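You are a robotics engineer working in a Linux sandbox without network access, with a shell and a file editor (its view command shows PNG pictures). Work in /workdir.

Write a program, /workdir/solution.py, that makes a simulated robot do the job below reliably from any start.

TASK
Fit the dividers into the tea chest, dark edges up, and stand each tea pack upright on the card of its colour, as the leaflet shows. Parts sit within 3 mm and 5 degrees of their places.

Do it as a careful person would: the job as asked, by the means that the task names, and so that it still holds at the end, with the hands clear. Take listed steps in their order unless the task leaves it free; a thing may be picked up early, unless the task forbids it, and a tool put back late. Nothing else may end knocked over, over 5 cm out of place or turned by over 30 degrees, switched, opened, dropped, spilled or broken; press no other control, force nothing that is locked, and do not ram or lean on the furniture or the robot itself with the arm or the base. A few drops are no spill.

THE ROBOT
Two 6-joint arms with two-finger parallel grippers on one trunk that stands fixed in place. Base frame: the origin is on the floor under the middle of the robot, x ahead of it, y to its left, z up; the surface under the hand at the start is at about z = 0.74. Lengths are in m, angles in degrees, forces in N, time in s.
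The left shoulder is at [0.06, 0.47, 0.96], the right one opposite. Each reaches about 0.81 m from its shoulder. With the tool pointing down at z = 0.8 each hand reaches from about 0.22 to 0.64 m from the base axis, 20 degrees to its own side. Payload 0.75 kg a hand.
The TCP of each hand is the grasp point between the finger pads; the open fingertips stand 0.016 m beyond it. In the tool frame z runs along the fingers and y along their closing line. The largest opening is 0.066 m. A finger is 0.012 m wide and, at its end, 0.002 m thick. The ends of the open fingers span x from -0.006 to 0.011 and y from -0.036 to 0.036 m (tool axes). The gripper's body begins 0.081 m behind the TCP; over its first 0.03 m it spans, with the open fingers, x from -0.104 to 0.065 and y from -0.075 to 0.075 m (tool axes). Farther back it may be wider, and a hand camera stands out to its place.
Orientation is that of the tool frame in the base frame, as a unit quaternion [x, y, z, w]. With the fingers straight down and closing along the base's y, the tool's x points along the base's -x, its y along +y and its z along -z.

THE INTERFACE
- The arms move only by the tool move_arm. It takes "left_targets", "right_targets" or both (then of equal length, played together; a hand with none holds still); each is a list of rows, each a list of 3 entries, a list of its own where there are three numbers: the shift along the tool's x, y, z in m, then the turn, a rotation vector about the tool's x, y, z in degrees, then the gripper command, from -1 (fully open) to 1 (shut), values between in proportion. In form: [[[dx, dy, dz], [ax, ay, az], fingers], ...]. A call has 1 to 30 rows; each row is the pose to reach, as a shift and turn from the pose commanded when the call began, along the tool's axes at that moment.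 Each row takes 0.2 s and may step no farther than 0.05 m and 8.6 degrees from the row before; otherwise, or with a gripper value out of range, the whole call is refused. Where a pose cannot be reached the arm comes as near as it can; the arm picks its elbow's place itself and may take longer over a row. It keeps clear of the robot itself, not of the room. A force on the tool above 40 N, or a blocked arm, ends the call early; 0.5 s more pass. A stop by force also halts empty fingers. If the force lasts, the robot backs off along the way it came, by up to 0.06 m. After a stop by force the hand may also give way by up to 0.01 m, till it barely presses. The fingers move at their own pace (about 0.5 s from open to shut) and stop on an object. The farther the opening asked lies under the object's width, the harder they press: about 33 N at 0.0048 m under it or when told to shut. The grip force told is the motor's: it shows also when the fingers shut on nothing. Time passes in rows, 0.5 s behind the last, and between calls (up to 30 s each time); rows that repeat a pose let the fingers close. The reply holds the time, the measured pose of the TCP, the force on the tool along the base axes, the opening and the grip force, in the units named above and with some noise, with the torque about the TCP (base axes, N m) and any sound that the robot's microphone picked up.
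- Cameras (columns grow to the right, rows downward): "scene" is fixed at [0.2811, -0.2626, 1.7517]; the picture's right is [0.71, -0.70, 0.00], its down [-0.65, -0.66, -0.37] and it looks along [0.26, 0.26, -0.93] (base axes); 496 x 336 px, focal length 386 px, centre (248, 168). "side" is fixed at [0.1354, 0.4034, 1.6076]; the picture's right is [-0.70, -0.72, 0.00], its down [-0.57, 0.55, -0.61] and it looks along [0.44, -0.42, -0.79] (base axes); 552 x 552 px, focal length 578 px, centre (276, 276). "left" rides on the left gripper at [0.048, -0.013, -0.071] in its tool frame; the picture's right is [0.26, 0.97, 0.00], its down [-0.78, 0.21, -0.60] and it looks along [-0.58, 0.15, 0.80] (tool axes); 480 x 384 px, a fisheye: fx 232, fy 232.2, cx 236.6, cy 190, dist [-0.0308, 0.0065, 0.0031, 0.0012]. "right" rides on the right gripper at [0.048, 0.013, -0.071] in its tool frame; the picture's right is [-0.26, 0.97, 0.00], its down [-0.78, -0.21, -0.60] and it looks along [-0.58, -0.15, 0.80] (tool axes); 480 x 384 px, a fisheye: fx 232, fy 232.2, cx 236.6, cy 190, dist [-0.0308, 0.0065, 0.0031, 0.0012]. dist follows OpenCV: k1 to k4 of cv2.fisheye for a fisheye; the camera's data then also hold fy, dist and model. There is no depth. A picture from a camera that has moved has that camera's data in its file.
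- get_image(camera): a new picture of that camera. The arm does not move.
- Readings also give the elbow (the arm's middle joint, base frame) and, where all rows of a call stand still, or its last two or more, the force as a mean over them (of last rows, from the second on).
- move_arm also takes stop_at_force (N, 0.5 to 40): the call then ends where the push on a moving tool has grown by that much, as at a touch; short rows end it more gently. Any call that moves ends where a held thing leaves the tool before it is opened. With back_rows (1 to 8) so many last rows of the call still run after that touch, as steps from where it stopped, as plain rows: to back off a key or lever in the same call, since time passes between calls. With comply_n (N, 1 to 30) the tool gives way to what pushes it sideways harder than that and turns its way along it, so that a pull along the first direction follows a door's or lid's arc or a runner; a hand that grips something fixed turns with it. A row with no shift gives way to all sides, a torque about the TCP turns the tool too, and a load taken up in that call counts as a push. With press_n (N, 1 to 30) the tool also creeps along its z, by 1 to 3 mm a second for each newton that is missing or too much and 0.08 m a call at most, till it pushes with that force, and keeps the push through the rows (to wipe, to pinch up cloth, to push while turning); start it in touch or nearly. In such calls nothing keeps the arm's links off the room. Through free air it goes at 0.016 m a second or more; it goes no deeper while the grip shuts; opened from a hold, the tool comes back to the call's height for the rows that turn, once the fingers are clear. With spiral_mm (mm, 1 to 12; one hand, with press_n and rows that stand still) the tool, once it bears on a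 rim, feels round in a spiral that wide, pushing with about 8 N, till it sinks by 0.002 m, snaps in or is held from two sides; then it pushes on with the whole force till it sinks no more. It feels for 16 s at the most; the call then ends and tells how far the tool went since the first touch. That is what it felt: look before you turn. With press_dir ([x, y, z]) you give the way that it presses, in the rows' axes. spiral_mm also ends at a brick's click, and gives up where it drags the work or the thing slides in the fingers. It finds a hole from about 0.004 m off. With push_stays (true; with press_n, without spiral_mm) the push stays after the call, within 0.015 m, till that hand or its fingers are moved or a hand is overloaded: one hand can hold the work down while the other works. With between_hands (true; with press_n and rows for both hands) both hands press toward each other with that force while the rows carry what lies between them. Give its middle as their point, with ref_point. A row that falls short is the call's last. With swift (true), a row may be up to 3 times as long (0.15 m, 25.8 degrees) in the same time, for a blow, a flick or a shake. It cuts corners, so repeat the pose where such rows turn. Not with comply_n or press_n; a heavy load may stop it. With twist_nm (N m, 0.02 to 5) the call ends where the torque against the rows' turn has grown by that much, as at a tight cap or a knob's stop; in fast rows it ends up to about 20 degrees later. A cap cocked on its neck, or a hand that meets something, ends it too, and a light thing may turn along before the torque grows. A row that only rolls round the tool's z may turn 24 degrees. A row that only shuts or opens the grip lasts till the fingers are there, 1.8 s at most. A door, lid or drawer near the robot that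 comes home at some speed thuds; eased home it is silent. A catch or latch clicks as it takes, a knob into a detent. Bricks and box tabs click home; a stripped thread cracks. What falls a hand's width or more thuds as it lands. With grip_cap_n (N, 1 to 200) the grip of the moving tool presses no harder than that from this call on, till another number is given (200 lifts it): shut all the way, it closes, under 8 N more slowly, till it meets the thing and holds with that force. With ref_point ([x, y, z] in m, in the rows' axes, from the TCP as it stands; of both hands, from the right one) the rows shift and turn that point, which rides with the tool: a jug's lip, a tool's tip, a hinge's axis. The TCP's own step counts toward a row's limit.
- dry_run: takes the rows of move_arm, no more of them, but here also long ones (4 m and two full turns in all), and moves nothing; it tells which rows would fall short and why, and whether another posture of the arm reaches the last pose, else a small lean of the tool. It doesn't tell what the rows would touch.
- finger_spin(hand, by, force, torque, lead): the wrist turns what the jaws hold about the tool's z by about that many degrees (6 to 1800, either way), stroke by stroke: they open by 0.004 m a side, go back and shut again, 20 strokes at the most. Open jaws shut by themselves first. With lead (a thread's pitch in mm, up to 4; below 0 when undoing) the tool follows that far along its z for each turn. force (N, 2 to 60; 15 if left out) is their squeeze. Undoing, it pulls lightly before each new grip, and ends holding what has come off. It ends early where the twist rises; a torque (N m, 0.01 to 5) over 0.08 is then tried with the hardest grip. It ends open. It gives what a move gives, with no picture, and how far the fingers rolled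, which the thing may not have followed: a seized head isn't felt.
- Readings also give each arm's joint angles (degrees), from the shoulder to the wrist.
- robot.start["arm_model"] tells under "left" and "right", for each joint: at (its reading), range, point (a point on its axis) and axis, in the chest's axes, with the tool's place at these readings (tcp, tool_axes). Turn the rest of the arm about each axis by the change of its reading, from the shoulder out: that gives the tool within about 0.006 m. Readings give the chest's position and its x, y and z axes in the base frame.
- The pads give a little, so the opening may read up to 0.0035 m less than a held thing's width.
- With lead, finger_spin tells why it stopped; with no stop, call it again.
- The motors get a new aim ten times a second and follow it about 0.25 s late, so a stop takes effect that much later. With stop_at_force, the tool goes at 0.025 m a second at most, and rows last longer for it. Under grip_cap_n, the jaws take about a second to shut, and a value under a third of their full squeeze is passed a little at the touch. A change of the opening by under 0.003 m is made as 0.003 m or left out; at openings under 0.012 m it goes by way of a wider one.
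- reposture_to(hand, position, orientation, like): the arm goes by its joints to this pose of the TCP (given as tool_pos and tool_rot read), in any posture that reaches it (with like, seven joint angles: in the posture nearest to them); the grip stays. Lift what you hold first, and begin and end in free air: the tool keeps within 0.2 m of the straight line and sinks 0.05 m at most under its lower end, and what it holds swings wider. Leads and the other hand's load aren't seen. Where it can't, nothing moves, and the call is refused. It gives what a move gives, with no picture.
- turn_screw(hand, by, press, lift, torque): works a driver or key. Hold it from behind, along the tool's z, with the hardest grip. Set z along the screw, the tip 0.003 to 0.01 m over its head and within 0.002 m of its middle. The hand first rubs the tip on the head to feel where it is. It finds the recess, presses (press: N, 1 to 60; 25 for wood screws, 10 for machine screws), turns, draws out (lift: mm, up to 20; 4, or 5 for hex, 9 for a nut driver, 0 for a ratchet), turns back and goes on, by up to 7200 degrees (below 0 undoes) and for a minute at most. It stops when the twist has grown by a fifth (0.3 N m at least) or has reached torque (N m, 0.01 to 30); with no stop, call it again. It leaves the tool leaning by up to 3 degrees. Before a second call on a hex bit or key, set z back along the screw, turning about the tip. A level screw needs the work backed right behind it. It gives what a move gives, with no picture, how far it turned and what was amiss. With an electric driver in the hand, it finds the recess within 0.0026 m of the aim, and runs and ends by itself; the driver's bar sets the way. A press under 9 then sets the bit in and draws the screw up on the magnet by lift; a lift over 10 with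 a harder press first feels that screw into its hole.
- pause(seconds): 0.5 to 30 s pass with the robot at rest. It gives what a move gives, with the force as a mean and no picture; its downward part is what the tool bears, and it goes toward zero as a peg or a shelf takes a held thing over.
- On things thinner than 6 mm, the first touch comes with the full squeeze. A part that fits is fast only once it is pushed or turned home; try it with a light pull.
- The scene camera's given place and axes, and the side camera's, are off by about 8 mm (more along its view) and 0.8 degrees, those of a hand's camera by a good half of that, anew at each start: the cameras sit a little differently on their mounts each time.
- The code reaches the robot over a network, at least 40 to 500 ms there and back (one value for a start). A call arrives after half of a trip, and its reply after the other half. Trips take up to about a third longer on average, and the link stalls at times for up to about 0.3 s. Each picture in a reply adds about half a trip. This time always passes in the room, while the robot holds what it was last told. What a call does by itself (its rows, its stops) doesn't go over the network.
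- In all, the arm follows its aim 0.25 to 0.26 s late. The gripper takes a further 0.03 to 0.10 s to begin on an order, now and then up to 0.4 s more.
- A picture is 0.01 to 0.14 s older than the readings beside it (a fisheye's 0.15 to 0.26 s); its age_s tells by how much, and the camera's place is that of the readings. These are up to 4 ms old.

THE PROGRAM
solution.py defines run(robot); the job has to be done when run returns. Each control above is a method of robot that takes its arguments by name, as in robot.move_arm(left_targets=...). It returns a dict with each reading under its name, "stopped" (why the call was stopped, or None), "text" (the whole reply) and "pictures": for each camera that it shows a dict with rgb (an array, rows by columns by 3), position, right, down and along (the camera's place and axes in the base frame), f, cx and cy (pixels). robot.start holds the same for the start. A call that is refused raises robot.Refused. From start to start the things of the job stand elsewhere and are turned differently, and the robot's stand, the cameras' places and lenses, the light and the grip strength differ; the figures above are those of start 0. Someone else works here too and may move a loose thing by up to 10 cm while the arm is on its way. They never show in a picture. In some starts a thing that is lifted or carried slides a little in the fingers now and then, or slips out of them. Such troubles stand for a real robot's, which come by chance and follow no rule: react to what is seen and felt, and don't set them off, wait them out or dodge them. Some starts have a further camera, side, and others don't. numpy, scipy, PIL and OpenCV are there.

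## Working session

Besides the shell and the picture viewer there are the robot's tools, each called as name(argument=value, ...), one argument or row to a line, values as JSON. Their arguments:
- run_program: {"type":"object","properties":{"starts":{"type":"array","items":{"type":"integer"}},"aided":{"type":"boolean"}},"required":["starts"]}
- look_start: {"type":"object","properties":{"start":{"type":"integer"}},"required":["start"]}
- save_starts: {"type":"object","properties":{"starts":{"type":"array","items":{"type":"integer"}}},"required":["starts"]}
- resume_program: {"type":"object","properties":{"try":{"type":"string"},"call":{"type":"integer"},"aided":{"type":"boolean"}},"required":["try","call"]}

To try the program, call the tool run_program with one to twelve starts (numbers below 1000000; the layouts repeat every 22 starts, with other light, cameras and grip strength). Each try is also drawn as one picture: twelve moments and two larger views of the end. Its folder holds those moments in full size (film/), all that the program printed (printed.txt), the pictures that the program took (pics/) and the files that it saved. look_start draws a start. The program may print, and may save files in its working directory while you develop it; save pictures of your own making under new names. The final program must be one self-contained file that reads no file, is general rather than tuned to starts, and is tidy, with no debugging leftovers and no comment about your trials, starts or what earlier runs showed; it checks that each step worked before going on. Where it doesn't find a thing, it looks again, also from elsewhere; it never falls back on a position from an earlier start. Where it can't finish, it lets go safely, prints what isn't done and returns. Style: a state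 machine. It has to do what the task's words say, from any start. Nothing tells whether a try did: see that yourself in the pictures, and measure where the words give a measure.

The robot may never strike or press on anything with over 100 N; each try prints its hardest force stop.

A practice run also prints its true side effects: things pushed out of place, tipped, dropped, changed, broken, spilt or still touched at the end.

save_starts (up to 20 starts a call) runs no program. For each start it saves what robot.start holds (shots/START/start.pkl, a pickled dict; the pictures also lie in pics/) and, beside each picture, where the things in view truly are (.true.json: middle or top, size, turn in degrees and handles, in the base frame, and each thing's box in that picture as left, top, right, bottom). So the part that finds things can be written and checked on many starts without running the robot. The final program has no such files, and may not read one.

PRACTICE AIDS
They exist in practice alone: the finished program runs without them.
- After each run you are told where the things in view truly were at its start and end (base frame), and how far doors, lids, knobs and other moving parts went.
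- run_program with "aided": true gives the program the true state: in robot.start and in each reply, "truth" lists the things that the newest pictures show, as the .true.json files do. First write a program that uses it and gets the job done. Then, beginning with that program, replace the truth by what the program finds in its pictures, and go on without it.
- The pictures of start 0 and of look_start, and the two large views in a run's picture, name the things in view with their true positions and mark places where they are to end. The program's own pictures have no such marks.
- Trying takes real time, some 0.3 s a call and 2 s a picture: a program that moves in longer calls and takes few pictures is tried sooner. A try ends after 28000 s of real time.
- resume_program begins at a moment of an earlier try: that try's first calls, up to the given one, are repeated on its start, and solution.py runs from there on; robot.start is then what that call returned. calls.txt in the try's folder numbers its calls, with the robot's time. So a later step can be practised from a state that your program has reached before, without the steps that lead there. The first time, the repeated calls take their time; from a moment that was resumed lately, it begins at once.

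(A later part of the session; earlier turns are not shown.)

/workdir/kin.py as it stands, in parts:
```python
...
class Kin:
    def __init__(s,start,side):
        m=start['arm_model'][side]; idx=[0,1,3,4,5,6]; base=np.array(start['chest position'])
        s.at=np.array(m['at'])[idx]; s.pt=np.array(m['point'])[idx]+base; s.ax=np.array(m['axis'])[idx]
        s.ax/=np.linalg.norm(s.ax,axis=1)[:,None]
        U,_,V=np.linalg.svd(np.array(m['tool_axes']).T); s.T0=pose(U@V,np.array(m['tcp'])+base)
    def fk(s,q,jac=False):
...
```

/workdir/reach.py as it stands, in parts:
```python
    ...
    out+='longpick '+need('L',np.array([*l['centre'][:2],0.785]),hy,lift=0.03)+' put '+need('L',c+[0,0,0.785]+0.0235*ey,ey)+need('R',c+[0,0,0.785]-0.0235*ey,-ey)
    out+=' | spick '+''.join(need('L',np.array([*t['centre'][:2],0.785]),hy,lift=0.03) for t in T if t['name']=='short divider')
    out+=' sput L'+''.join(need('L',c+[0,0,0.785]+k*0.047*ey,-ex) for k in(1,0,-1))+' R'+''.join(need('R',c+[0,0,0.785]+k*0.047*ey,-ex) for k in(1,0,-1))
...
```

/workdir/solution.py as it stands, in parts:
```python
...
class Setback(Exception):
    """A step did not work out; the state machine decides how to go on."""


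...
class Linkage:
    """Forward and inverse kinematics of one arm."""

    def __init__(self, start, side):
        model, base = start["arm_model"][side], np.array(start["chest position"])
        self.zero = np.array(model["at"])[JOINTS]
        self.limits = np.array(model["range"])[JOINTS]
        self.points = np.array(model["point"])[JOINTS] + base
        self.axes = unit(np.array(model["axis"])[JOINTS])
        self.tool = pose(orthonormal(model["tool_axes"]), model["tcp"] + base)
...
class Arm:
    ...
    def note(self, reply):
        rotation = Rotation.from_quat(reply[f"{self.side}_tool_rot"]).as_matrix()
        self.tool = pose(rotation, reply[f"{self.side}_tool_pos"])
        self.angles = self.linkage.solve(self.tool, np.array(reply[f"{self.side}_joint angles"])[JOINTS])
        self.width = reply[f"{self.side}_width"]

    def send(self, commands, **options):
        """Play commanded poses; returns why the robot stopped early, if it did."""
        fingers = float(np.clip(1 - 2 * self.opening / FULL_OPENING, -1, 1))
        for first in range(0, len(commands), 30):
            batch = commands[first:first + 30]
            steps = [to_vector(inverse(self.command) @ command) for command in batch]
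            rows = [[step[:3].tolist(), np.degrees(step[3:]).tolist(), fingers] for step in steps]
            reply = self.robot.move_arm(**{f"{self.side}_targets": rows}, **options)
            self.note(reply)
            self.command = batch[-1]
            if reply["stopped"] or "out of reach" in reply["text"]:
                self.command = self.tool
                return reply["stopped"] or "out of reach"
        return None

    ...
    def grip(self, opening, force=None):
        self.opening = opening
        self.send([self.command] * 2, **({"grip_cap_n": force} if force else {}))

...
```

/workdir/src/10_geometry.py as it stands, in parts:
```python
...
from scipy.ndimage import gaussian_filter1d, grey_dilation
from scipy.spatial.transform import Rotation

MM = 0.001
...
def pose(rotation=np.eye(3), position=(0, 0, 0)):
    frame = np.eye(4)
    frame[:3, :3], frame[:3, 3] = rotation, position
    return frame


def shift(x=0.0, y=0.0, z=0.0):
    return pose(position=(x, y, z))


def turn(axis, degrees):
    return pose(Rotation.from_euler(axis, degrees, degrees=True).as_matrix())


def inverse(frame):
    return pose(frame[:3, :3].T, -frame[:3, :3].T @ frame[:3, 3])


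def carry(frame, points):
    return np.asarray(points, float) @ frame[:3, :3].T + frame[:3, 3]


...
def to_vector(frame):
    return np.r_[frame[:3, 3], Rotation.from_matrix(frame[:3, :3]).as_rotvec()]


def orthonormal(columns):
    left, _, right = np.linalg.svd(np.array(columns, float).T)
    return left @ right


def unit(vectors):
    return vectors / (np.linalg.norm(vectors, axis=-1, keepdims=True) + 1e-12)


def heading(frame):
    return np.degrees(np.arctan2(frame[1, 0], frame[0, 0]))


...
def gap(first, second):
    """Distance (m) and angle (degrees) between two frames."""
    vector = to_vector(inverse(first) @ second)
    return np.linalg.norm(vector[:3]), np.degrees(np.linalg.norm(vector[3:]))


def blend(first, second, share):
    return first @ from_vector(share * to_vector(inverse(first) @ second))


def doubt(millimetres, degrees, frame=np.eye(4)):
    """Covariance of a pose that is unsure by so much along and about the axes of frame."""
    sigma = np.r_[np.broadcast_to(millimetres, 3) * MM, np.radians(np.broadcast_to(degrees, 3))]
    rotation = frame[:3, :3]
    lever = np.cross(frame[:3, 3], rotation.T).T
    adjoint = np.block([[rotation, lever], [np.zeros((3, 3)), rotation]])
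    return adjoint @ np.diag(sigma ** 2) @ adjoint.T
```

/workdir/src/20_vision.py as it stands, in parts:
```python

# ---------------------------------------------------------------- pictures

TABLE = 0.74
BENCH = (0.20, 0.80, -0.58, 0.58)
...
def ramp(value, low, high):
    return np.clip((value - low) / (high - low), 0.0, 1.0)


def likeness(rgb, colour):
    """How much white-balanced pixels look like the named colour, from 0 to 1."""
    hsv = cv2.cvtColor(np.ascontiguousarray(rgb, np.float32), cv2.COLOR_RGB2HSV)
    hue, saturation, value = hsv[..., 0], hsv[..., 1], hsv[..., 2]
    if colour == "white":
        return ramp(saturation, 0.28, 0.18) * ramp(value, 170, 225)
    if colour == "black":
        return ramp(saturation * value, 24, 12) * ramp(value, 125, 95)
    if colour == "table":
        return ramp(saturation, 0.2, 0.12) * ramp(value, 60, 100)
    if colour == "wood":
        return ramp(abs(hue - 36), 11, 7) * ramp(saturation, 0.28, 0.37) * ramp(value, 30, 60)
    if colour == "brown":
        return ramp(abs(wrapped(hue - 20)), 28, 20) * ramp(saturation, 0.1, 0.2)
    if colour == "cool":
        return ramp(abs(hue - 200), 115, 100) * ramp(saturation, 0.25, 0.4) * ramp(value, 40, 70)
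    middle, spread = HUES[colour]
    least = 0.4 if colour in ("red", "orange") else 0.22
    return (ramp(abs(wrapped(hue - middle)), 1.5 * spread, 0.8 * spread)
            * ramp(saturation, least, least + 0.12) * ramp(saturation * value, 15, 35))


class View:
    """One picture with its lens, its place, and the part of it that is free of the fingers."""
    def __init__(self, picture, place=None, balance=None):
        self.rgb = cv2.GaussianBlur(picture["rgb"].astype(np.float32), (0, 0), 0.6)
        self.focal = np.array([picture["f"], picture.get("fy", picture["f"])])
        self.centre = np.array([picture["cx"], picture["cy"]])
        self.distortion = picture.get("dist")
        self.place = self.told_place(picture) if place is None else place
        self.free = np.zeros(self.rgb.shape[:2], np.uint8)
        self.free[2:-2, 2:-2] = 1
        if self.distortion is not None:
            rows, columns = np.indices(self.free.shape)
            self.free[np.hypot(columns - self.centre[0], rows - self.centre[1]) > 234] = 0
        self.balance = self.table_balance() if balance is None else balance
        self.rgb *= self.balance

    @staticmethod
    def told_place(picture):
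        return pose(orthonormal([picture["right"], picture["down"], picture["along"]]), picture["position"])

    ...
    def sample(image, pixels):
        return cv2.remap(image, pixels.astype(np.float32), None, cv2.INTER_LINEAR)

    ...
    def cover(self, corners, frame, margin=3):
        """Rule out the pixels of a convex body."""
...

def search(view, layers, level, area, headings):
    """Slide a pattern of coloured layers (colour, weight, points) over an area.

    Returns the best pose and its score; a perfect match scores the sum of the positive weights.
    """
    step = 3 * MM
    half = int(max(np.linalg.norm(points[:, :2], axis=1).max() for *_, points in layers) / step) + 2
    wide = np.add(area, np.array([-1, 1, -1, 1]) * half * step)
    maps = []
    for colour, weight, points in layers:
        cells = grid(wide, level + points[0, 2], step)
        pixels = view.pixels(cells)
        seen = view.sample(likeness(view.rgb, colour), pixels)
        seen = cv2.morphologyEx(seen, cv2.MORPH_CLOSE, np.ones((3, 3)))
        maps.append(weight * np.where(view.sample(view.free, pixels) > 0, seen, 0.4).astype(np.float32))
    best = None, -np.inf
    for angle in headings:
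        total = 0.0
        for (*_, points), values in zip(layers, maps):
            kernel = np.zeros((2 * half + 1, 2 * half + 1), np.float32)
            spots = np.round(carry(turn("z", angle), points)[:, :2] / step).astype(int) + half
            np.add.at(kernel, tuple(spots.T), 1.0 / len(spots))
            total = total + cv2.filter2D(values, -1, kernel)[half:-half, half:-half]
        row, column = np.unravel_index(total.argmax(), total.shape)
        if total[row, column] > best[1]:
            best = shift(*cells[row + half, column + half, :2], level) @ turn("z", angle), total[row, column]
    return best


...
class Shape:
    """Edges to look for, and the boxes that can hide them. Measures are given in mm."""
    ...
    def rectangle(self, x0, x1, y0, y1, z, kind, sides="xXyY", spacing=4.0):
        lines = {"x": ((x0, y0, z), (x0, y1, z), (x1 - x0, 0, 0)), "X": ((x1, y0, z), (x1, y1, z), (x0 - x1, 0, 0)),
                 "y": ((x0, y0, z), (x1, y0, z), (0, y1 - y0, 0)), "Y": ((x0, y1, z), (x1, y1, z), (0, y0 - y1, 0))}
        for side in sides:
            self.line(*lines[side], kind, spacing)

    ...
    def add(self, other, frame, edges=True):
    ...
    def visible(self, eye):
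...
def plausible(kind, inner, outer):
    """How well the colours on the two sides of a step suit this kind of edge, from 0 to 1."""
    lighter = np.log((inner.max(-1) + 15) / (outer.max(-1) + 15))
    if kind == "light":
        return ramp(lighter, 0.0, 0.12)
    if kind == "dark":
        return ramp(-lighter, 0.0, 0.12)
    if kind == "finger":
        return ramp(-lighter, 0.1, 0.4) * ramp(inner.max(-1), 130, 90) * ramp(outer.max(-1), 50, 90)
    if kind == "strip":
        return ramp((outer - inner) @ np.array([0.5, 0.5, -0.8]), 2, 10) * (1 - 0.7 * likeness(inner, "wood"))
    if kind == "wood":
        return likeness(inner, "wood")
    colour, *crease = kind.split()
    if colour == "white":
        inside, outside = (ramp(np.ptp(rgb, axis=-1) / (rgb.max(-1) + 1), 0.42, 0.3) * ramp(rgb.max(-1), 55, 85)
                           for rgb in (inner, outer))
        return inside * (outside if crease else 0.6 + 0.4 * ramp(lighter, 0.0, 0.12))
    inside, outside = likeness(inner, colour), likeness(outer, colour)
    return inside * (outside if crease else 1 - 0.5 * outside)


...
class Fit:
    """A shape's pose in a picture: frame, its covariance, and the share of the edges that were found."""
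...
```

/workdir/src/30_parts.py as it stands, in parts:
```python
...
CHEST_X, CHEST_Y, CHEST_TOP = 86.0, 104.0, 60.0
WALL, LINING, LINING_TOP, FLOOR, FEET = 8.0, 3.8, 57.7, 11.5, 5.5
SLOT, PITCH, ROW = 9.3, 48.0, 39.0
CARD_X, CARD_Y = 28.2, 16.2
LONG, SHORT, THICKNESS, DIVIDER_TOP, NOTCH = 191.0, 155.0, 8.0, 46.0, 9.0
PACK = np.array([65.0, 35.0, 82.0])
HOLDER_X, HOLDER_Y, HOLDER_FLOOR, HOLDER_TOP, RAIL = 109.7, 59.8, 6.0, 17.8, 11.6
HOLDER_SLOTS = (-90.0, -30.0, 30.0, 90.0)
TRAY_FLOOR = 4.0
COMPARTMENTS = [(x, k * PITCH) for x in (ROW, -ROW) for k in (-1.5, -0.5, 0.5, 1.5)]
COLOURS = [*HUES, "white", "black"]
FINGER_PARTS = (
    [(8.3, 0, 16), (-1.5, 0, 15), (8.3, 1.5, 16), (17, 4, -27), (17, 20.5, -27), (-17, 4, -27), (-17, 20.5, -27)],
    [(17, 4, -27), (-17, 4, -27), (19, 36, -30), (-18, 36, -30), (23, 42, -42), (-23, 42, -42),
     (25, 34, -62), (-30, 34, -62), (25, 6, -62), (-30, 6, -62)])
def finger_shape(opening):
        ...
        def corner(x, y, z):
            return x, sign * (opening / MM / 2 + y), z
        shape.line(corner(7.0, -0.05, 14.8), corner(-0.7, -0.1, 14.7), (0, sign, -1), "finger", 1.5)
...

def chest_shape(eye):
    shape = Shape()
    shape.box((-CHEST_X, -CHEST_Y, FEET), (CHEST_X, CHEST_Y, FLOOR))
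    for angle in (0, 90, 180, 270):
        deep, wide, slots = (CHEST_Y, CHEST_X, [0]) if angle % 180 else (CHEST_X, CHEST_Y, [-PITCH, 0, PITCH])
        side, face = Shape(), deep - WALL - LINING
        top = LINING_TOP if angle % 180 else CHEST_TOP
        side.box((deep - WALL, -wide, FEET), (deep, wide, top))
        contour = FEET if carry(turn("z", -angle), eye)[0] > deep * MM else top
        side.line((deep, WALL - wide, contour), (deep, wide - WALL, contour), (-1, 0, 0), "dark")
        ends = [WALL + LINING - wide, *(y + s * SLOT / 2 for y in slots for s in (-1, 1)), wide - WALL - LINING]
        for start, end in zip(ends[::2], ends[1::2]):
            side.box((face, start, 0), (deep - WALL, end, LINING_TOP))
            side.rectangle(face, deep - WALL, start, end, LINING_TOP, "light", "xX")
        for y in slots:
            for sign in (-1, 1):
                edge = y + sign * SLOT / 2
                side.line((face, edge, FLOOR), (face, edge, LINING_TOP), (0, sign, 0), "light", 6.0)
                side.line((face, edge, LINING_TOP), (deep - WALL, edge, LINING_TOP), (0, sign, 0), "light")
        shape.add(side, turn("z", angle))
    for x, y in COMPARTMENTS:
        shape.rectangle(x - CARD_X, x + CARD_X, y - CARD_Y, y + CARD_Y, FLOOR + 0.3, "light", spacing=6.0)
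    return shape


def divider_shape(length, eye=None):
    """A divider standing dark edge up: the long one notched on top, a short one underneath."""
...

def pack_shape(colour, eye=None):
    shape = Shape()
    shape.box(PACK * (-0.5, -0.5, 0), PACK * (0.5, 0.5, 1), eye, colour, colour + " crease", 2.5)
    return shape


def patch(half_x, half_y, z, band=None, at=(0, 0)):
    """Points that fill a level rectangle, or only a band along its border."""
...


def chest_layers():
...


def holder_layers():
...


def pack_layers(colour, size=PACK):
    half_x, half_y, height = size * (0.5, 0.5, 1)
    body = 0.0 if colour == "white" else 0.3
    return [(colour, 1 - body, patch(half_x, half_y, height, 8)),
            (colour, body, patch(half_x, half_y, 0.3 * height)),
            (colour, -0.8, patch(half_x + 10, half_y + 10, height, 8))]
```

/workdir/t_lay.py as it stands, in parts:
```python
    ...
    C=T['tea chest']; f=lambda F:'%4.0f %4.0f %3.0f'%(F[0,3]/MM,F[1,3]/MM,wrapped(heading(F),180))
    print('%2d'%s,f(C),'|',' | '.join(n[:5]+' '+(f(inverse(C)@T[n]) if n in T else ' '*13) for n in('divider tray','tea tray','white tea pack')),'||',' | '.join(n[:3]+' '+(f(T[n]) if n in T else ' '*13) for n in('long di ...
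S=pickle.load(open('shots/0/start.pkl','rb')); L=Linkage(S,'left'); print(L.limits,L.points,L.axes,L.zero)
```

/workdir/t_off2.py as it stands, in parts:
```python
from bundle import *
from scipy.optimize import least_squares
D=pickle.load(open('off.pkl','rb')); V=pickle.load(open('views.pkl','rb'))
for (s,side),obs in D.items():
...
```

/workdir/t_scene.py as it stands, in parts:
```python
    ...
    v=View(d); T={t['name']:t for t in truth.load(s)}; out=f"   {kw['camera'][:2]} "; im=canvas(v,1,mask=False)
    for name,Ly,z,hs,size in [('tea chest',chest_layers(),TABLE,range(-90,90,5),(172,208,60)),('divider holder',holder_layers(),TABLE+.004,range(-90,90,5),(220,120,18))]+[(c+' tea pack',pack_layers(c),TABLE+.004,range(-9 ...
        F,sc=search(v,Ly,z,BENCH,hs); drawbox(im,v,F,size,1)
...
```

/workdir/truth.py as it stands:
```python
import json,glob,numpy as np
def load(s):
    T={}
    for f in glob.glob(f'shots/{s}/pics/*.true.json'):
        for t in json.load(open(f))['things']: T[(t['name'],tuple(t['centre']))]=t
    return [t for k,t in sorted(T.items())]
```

View /workdir/v/m.png

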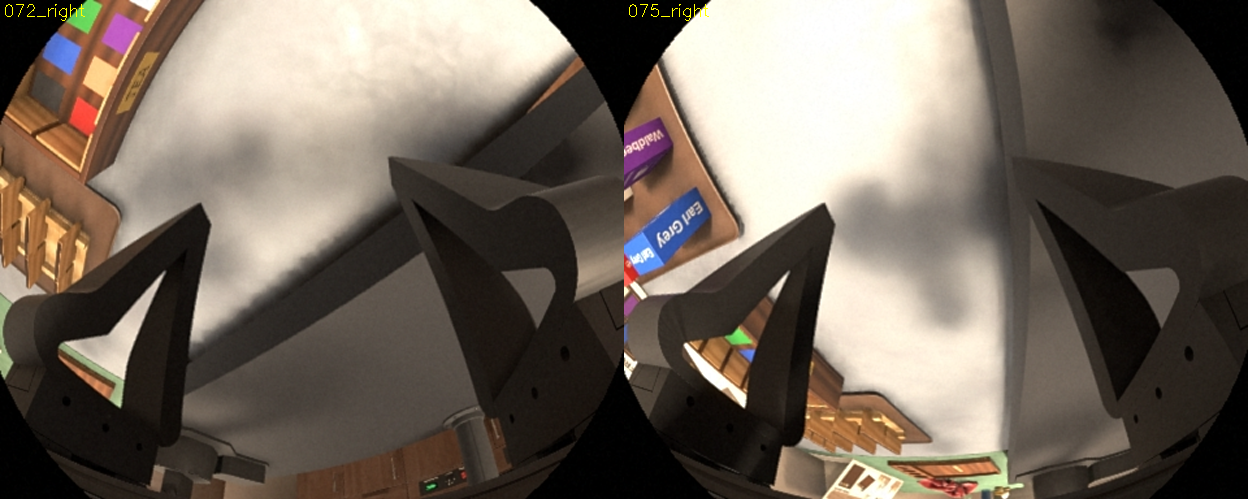

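```bash
cd /workdir && python3 - <<'E'
s=open('src/10_geometry.py').read()
s=s.replace("from scipy.spatial","from scipy.optimize import least_squares\nfrom scipy.spatial")
s=s.replace('''def turn(axis''','''def offset(x=0.0, y=0.0, z=0.0):
    """A shift given in mm."""
    return shift(x * MM, y * MM, z * MM)


def turn(axis''')
open('src/10_geometry.py','w').write(s)

s=open('src/20_vision.py').read()
s=s.replace('''    least = 0.4 if colour in ("red", "orange") else 0.22
''','''    least = {"red": 0.4, "orange": 0.4, "yellow": 0.22 - 0.17 * ramp(value, 240, 252)}.get(colour, 0.22)
''')
s=s.replace('''        self.rgb *= self.balance
''','''        self.rgb *= 1 + (self.balance - 1) * ramp(self.rgb[..., 1:2], 254, 235)
''')
open('src/20_vision.py','w').write(s)

s=open('src/30_parts.py').read()
s=s.replace("TRAY_FLOOR = 4.0","TRAY_X, TRAY_Y, TRAY_FLOOR, TRAY_TOP = 167.5, 135.0, 4.0, 12.0")
s=s.replace("for k in (-1.5, -0.5, 0.5, 1.5)]","for k in (1.5, 0.5, -0.5, -1.5)]")
s=s.replace("def chest_shape(eye):","def chest_shape(eye=None):")
s=s.replace("contour = FEET if carry","contour = FEET if eye is not None and carry")
s=s.replace('''def pack_shape''','''def tray_shape(eye=None):
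    shape = Shape()
    shape.rectangle(-TRAY_X, TRAY_X, 25 - TRAY_Y, TRAY_Y - 25, TRAY_TOP - 1, "tray", "xX")
    shape.rectangle(25 - TRAY_X, TRAY_X - 25, -TRAY_Y, TRAY_Y, TRAY_TOP - 1, "tray", "yY")
    return shape


def pack_shape''')
s=s.replace('''def pack_layers''','''def tray_layers():
    return [("table", -1.0, patch(TRAY_X, TRAY_Y, TRAY_TOP, 24)),
            ("brown", 0.5, patch(TRAY_X, TRAY_Y, TRAY_TOP, 24)),
            ("table", 0.5, patch(TRAY_X + 20, TRAY_Y + 20, TRAY_TOP, 18))]


def pack_layers''')
open('src/30_parts.py','w').write(s)

s=open('src/20_vision.py').read()
s=s.replace('''    if kind == "wood":
        return likeness(inner, "wood")
''','''    if kind == "wood":
        return likeness(inner, "wood")
    if kind == "tray":
        return likeness(inner, "brown") * likeness(outer, "table")
''')
open('src/20_vision.py','w').write(s)
E
cat > src/40_arm.py <<'E'


# ---------------------------------------------------------------- the arms

FULL_OPENING = 66.0
FINGERTIPS = offset(3.5, 0, 16)
DOWN = turn("y", 180)
JOINTS = [0, 1, 3, 4, 5, 6]


class Setback(Exception):
    """A step did not work out; the state machine decides how to go on."""


def leaning(degrees):
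    """The tool with its fingertips at the origin, pointing down, its wrist tipped toward the camera's side (-x)."""
    return turn("y", -degrees) @ DOWN @ inverse(FINGERTIPS)


class Linkage:
    """Forward and inverse kinematics of one arm."""

    def __init__(self, start, side):
        model, base = start["arm_model"][side], np.array(start["chest position"])
        self.zero = np.array(model["at"])[JOINTS]
        self.limits = np.array(model["range"])[JOINTS]
        self.points = np.array(model["point"])[JOINTS] + base
        self.axes = unit(np.array(model["axis"])[JOINTS])
        self.tool = pose(orthonormal(model["tool_axes"]), model["tcp"] + base)
        self.shoulder, self.wrist = self.points[1], carry(inverse(self.tool), self.points[4])
        self.span = np.linalg.norm(self.points[[1, 4]] - self.points[2], axis=1).sum()

    def forward(self, angles):
        frame, points, axes = np.eye(4), [], []
        rotations = Rotation.from_rotvec(self.axes * (angles - self.zero)[:, None], degrees=True).as_matrix()
        for point, axis, rotation in zip(self.points, self.axes, rotations):
            points.append(carry(frame, point))
            axes.append(frame[:3, :3] @ axis)
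            frame = frame @ pose(rotation, point - rotation @ point)
        frame = frame @ self.tool
        return frame, np.radians(np.hstack([np.cross(axes, frame[:3, 3] - points), axes])).T

    def solve(self, target, angles):
        for _ in range(25):
            frame, jacobian = self.forward(angles)
            error = np.r_[target[:3, 3] - frame[:3, 3], to_vector(target @ inverse(frame))[3:]]
            if abs(error).max() < 1e-6:
                break
            step = np.linalg.solve(jacobian.T @ jacobian + 1e-9 * np.eye(6), jacobian.T @ error)
            angles = angles + step * min(1.0, 25.0 / abs(step).max())
        return angles

    def slack(self, target):
        """The degrees that the joints have to spare at a pose; below zero it is out of reach."""
        spare = 250 * (0.99 - np.linalg.norm(carry(target, self.wrist) - self.shoulder) / self.span)
        if spare < 0:
            return spare - 20
        angles = self.solve(target, self.zero)
        return min(spare, *(angles - self.limits[:, 0]), *(self.limits[:, 1] - angles))


class Arm:
    """One arm with its gripper and camera; frame is the pose of its tool.

    The joints read off by a bias, which is found from pictures. Each joint also trails its command
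    by a lag that depends on the way it last turned; the lags are learnt from the readings.
    """

    LEAST_TURN = np.array([0.03, 0.05, 0.08, 0.1, 0.12, 0.15])

    def __init__(self, robot, side):
        self.robot, self.side = robot, side
        self.sign = 1 if side == "left" else -1
        self.linkage = Linkage(robot.start, side)
        self.bias = np.zeros(6)
        self.lag = np.array([[0.2, 1.7, 0.9, 0.15, 0.2, 0.3], [-0.25, 0.25, 0.15, -0.15, -0.2, -0.3]])
        self.note(robot.start)
        self.command, self.opening = self.frame, FULL_OPENING
        self.told_mount = inverse(self.frame) @ View.told_place(robot.start["pictures"][side])
        self.mount, self.balance = self.told_mount, None

    def read(self, reading, angles):
        self.angles = self.linkage.solve(reading, angles) + self.bias
        self.frame = self.linkage.forward(self.angles)[0]

    def note(self, reply):
        rotation = Rotation.from_quat(reply[f"{self.side}_tool_rot"]).as_matrix()
        self.read(pose(rotation, reply[f"{self.side}_tool_pos"]), np.array(reply[f"{self.side}_joint angles"])[JOINTS])
        self.width = reply[f"{self.side}_width"] / MM

    def send(self, commands, **options):
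        fingers = float(np.clip(1 - 2 * self.opening / FULL_OPENING, -1, 1))
        for first in range(0, len(commands), 30):
            batch = commands[first:first + 30]
            steps = [to_vector(inverse(self.command) @ command) for command in batch]
            rows = [[step[:3].tolist(), np.degrees(step[3:]).tolist(), fingers] for step in steps]
            reply = self.robot.move_arm(**{f"{self.side}_targets": rows}, **options)
            self.note(reply)
            self.command = batch[-1]
            if reply["stopped"] or "out of reach" in reply["text"]:
                self.command = self.linkage.forward(self.angles - self.bias)[0]
                raise Setback(f"the {self.side} arm stopped: {reply['stopped'] or 'out of reach'}")

    def move(self, *targets, pace=30.0, free=True):
        """Go through the targets in straight lines, at pace mm a row; free means that nothing is touched."""
        commands, start, angles, way = [self.command], self.frame, self.angles, np.zeros(6)
        for target in targets:
            if self.linkage.slack(target) < 0:
                raise Setback(f"the {self.side} arm does not reach {target[:3, 3].round(2)}")
            distance, angle = gap(start, target)
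            count = int(max(distance / MM / pace, angle / min(7.0, pace / 3))) + 1
            for share in np.arange(1, count + 1) / count:
                following = self.linkage.solve(blend(start, target, share), angles)
                way = np.sign(following - angles) * (abs(following - angles) * count > self.LEAST_TURN)
                angles = following
                lag = self.lag.mean(0) + way * (self.lag[1] - self.lag[0]) / 2
                last, command = commands[-1], self.linkage.forward(angles - self.bias - lag)[0]
                parts = int(max(np.divide(gap(last, command), (0.048, 8.3)))) + 1
                commands += [blend(last, command, part / parts) for part in range(1, parts + 1)]
            start = target
        self.send(commands[1:] + commands[-1:])
        if free:
            error = np.clip(self.angles - angles, -1, 1) * abs(way)
            self.lag += error * np.where(way * np.array([[-1], [1]]) > 0, 0.45, [0, 0.3, 0.3, 0, 0, 0])

    def miss(self, target, point=(0, 0, 0)):
        """How far (mm) a point of the tool frame is from where the target has it; height counts less."""
        return np.linalg.norm((carry(self.frame, point) - carry(target, point)) * (1, 1, 0.5)) / MM

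    def settle(self, target, tolerance=1.0, point=(0, 0, 0), pace=10.0, tries=4):
        for _ in range(tries):
            if self.miss(target, point) > tolerance:
                self.move(target, pace=pace)

    def rise(self, millimetres, pace=15.0):
        self.move(offset(z=millimetres) @ self.frame, pace=pace)

    def grip(self, opening, force=None):
        self.opening = opening
        self.send([self.command] * 2, **({"grip_cap_n": force} if force else {}))

    def park(self):
        """Go to the side by the joints, which also makes the commanded pose known."""
        target, like = shift(0.22, self.sign * 0.62, 1.0) @ DOWN, np.zeros(7)
        like[JOINTS] = self.linkage.solve(target, self.angles)
        self.note(self.robot.reposture_to(hand=self.side, position=target[:3, 3].tolist(), like=like.tolist(),
                                          orientation=Rotation.from_matrix(target[:3, :3]).as_quat().tolist()))
        self.command = target

    def picture(self):
        return self.robot.get_image(camera=self.side)["pictures"][self.side]

    def look(self):
        picture = self.picture()
        self.read(View.told_place(picture) @ inverse(self.told_mount), self.angles)
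        view = View(picture, self.frame @ self.mount, self.balance)
        self.balance = view.balance
        for sign in (-1, 1):
            for part in FINGER_PARTS:
                view.cover(np.add(part, (0, self.width / 2, 0)) * (MM, sign * MM, MM), self.frame)
        return view

    def find_mount(self):
        """Find how the camera sits on the hand from the outline of the fingers."""
        frame, covariance, quality = np.eye(4), doubt((4, 4, 8), 0.45, self.told_mount), []
        for opening in (FULL_OPENING, 35.0):
            self.grip(opening)
            view = View(self.picture(), self.told_mount, np.ones(3))
            fit = Fit(view, lambda eye: finger_shape(self.width), frame, covariance)
            frame, covariance = fit.frame, fit.covariance
            quality.append(fit.quality)
        self.mount, self.opening = inverse(frame) @ self.told_mount, FULL_OPENING
        return min(quality) > 0.8

    def find_bias(self, sightings):
        """Find the joints' bias from sightings (angles, pose in the tool frame) of one thing on the table."""
        def errors(values):
            thing = shift(*values[6:8], TABLE) @ turn("z", values[8])
            misses = [to_vector(seen @ inverse(thing) @ self.linkage.forward(angles + values[:6])[0])
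                      for angles, seen in sightings]
            return np.r_[np.ravel(misses / np.repeat([0.5 * MM, np.radians(0.15)], 3)), values[:6] / 1.5]

        first = self.linkage.forward(sightings[0][0])[0] @ sightings[0][1]
        result = least_squares(errors, np.r_[np.zeros(6), first[:2, 3], heading(first)])
        if abs(result.fun).max() > 6:
            return False
        self.bias, self.angles = self.bias + result.x[:6], self.angles + result.x[:6]
        self.frame = self.linkage.forward(self.angles)[0]
        return True
E
sed -i 's|return x, sign \* (opening / MM / 2 + y), z|return x, sign * (opening / 2 + y), z|' src/30_parts.py
cat > src/50_world.py <<'E'


# ---------------------------------------------------------------- what is where

class Thing:
    """A thing and its pose. It moves along with its carrier: a hand, a tray, the holder or the chest."""

    def __init__(self, name, shape, layers=None, level=0.0):
        self.name, self.shape, self.layers = name, shape, layers
        self.level = TABLE + level * MM
        self.solid = shape(None)
        self.carrier, self.local = None, None

    @property
    def frame(self):
        return self.local if self.carrier is None else self.carrier.frame @ self.local

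    @frame.setter
    def frame(self, frame):
        self.local = frame if self.carrier is None else inverse(self.carrier.frame) @ frame

    def ride(self, carrier):
        frame = self.frame
        self.carrier = carrier
        self.frame = frame

    def standing(self):
        return shift(*self.frame[:2, 3], self.level) @ turn("z", heading(self.frame))


class Divider(Thing):
    WIDTH, OPENING, RELEASE, FORCE, DEPTH = THICKNESS, 30.0, 18.0, 200, 18.0

    def __init__(self, length, seat):
        super().__init__("long divider" if length == LONG else "short divider", lambda eye: divider_shape(length, eye))
        self.length, self.seat = length, seat
        self.size = np.array([length, THICKNESS, DIVIDER_TOP])

    def hold(self, lean):
        return offset(-PITCH / 2, 0, DIVIDER_TOP - self.DEPTH) @ leaning(lean)


class Pack(Thing):
    WIDTH, OPENING, RELEASE, FORCE, DEPTH = PACK[1], 54.0, 42.0, 10, 12.0

    def __init__(self, colour):
        super().__init__(f"{colour} pack", lambda eye: pack_shape(colour, eye), pack_layers(colour), TRAY_FLOOR)
        self.colour, self.seat, self.size = colour, None, PACK

    def hold(self, lean):
        return offset(0, 0, PACK[2] - self.DEPTH) @ leaning(lean)


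def corners(half_x, half_y, height):
    return np.array([(x, y, z) for z in (0, height) for x in (-half_x, half_x) for y in (-half_y, half_y)]) * MM


class World:
    """The things of the job, and the ways to find them in pictures."""

    def __init__(self):
        self.chest = Thing("chest", chest_shape, chest_layers())
        self.holder = Thing("divider holder", holder_shape, holder_layers(), TRAY_FLOOR)
        self.divider_tray = Thing("divider tray", tray_shape, tray_layers())
        self.tea_tray = Thing("tea tray", tray_shape, tray_layers())
        self.dividers = [Divider(LONG, offset(z=FLOOR) @ turn("z", -90)),
                         *(Divider(SHORT, offset(0, y, FLOOR)) for y in (0, -PITCH, PITCH))]
        self.packs = [Pack(colour) for colour in COLOURS]

    def survey(self, view):
        """Find everything roughly in a picture of the whole bench."""
        def find(thing, area, least, step):
            thing.frame, score = search(view, thing.layers, thing.level, area, range(-90, 90, step))
            if score < least:
                raise Setback(f"the {thing.name} was not found")

        find(self.chest, BENCH, 0.45, 3)
        view.cover(corners(CHEST_X, CHEST_Y, CHEST_TOP), self.chest.frame)
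        find(self.holder, BENCH, 0.35, 3)
        find(self.divider_tray, around(self.holder.frame[:2, 3], 0.07), 0.0, 3)
        view.cover(corners(HOLDER_X, LONG / 2, HOLDER_FLOOR + DIVIDER_TOP), self.holder.frame)
        for pack in self.packs:
            find(pack, BENCH, 0.25, 10)
        find(self.tea_tray, around(np.median([pack.frame[:2, 3] for pack in self.packs], axis=0), 0.1), -1.0, 3)
        for divider, x in zip(self.dividers, HOLDER_SLOTS[::-1]):
            divider.carrier, divider.local = self.holder, offset(x, 0, HOLDER_FLOOR) @ turn("z", -90)

    def fit(self, view, thing, frame, covariance):
        def outline(eye):
            shape = thing.shape(eye)
            for other in (self.chest, self.holder, *self.dividers, *self.packs):
                if other.carrier is thing and other in self.dividers:
                    shape.add(other.solid, other.local)
                elif other.carrier is thing:
                    shape.add(other.solid, other.local, edges=False)
                elif other is not thing and gap(frame, other.frame)[0] < 0.25:
                    shape.add(other.solid, inverse(frame) @ other.frame, edges=False)
            return shape

        return Fit(view, outline, frame, covariance)

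    def locate(self, view, thing, rough=False):
        """Find a standing thing near its last place or, failing that, anywhere within 12 cm of it."""
        wide = doubt(12, 3) if rough else doubt((10, 10, 2), (0.6, 0.6, 8 if thing in self.packs else 3))
        start = thing.frame if rough else thing.standing()
        fits = [self.fit(view, thing, start, wide if rough else doubt(2, (0.5, 0.5, 1)))]
        if fits[0].quality < 0.75:
            fits.append(self.fit(view, thing, start, wide))
        if max(fit.quality for fit in fits) < 0.65:
            headings = heading(start) + np.arange(-90, 90, 6)
            found, _ = search(view, thing.layers, thing.level, around(start[:2, 3], 0.12), headings)
            fits.append(self.fit(view, thing, found, wide))
        best = max(fits, key=lambda fit: fit.quality * (fit.count > 40))
        if best.quality < 0.55 or best.count <= 40:
            raise Setback(f"the {thing.name} is not to be seen")
        thing.frame = best.frame

    def locate_seated(self, view, part):
        """Find a part that stands in the holder or in the chest."""
        self.locate(view, part.carrier)
        fit = self.fit(view, part, part.frame, doubt((2, 1.5, 1.5), (2, 1, 1)))
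        if fit.quality < 0.5:
            raise Setback(f"the {part.name} is not in its place in the {part.carrier.name}")
        part.frame = fit.frame

    def find(self, view, thing):
        (self.locate if thing.layers and thing.carrier is not self.chest else self.locate_seated)(view, thing)

    def locate_held(self, view, part):
        """Find how a part sits between the fingers, where it can slide and swing."""
        tips = inverse(part.local) @ FINGERTIPS
        fits = [self.fit(view, part, part.frame, doubt((1.5, 0.3, 1.5), (0.5, 2, 0.4), tips))]
        if fits[0].quality < 0.85:
            fits.append(self.fit(view, part, part.frame, doubt((6, 0.5, 5), (1, 10, 1), tips)))
        best = max(fits, key=lambda fit: fit.quality)
        if best.quality < 0.45:
            raise Setback(f"the {part.name} is not to be seen in the hand")
        part.frame = best.frame

    def read_cards(self, views):
        """Give each pack the compartment whose card has its colour; views are (view, pose of the chest)."""
        scores = np.zeros((len(COMPARTMENTS), len(self.packs)))
        for row, compartment in enumerate(COMPARTMENTS):
            card = Shape().add(self.chest.solid, np.eye(4), edges=False)
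            card.points, colours = patch(CARD_X - 4, CARD_Y - 4, FLOOR, at=compartment), []
            for view, frame in views:
                pixels = view.pixels(card.points, frame)[None]
                shown = card.visible(carry(inverse(frame), view.place[:3, 3])) & (view.sample(view.free, pixels)[0] > 0)
                colours.extend(view.sample(view.rgb, pixels)[0, shown])
            if not colours:
                raise Setback("a card is not to be seen")
            scores[row] = [likeness([colours], pack.colour).mean() for pack in self.packs]
        self.packs = [self.packs[index] for index in linear_sum_assignment(-scores)[1]]
        for pack, compartment in zip(self.packs, COMPARTMENTS):
            pack.seat = offset(*compartment, FLOOR)
E
sed -i 's/from scipy.optimize import least_squares/from scipy.optimize import least_squares, linear_sum_assignment/' src/10_geometry.py
python3 - <<'E'
s=open('/workdir/src/20_vision.py').read()
s=s.replace('''def search(view''','''def around(point, reach):
    return point[0] - reach, point[0] + reach, point[1] - reach, point[1] + reach


def search(view''')
open('/workdir/src/20_vision.py','w').write(s)
E
cat t_scene.py
```

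```text
from lib import *
import truth,glob
ims=[]
def corners(size): return np.array([(x,y,z) for x in(-.5,.5) for y in(-.5,.5) for z in(0,1)])*size*MM
for r in sorted(glob.glob('runs/007_*')):
  s=int(r.split('start')[1]); L=loadlog(r[5:])
  for n,kw,rep in L:
    if n!='get_image' or kw['camera']!='scene': continue
    d=rep['pictures'][kw['camera']]
    v=View(d); T={t['name']:t for t in truth.load(s)}; out=f"   {kw['camera'][:2]} "; im=canvas(v,1,mask=False)
    for name,Ly,z,hs,size in [('tea chest',chest_layers(),TABLE,range(-90,90,5),(172,208,60)),('divider holder',holder_layers(),TABLE+.004,range(-90,90,5),(220,120,18))]+[(c+' tea pack',pack_layers(c),TABLE+.004,range(-90,90,10),PACK) for c in COLOURS]:
        F,sc=search(v,Ly,z,BENCH,hs); drawbox(im,v,F,size,1)
        if 'pack' not in name: v.cover(corners(size),F)
        if name in T:
            e=inverse(tpose(T[name],z))@F; dd=np.linalg.norm(e[:2,3])*1000
            out+=f"{name[:3]} {sc:.2f}{'/%.0f!!'%dd if dd>35 else ''}{'/a%.0f'%wrapped(heading(e),180) if abs(wrapped(heading(e),180))>7 else ''} "
    print(out); ims.append(im)
mont(ims,'v/m.png',5,0.75)
```

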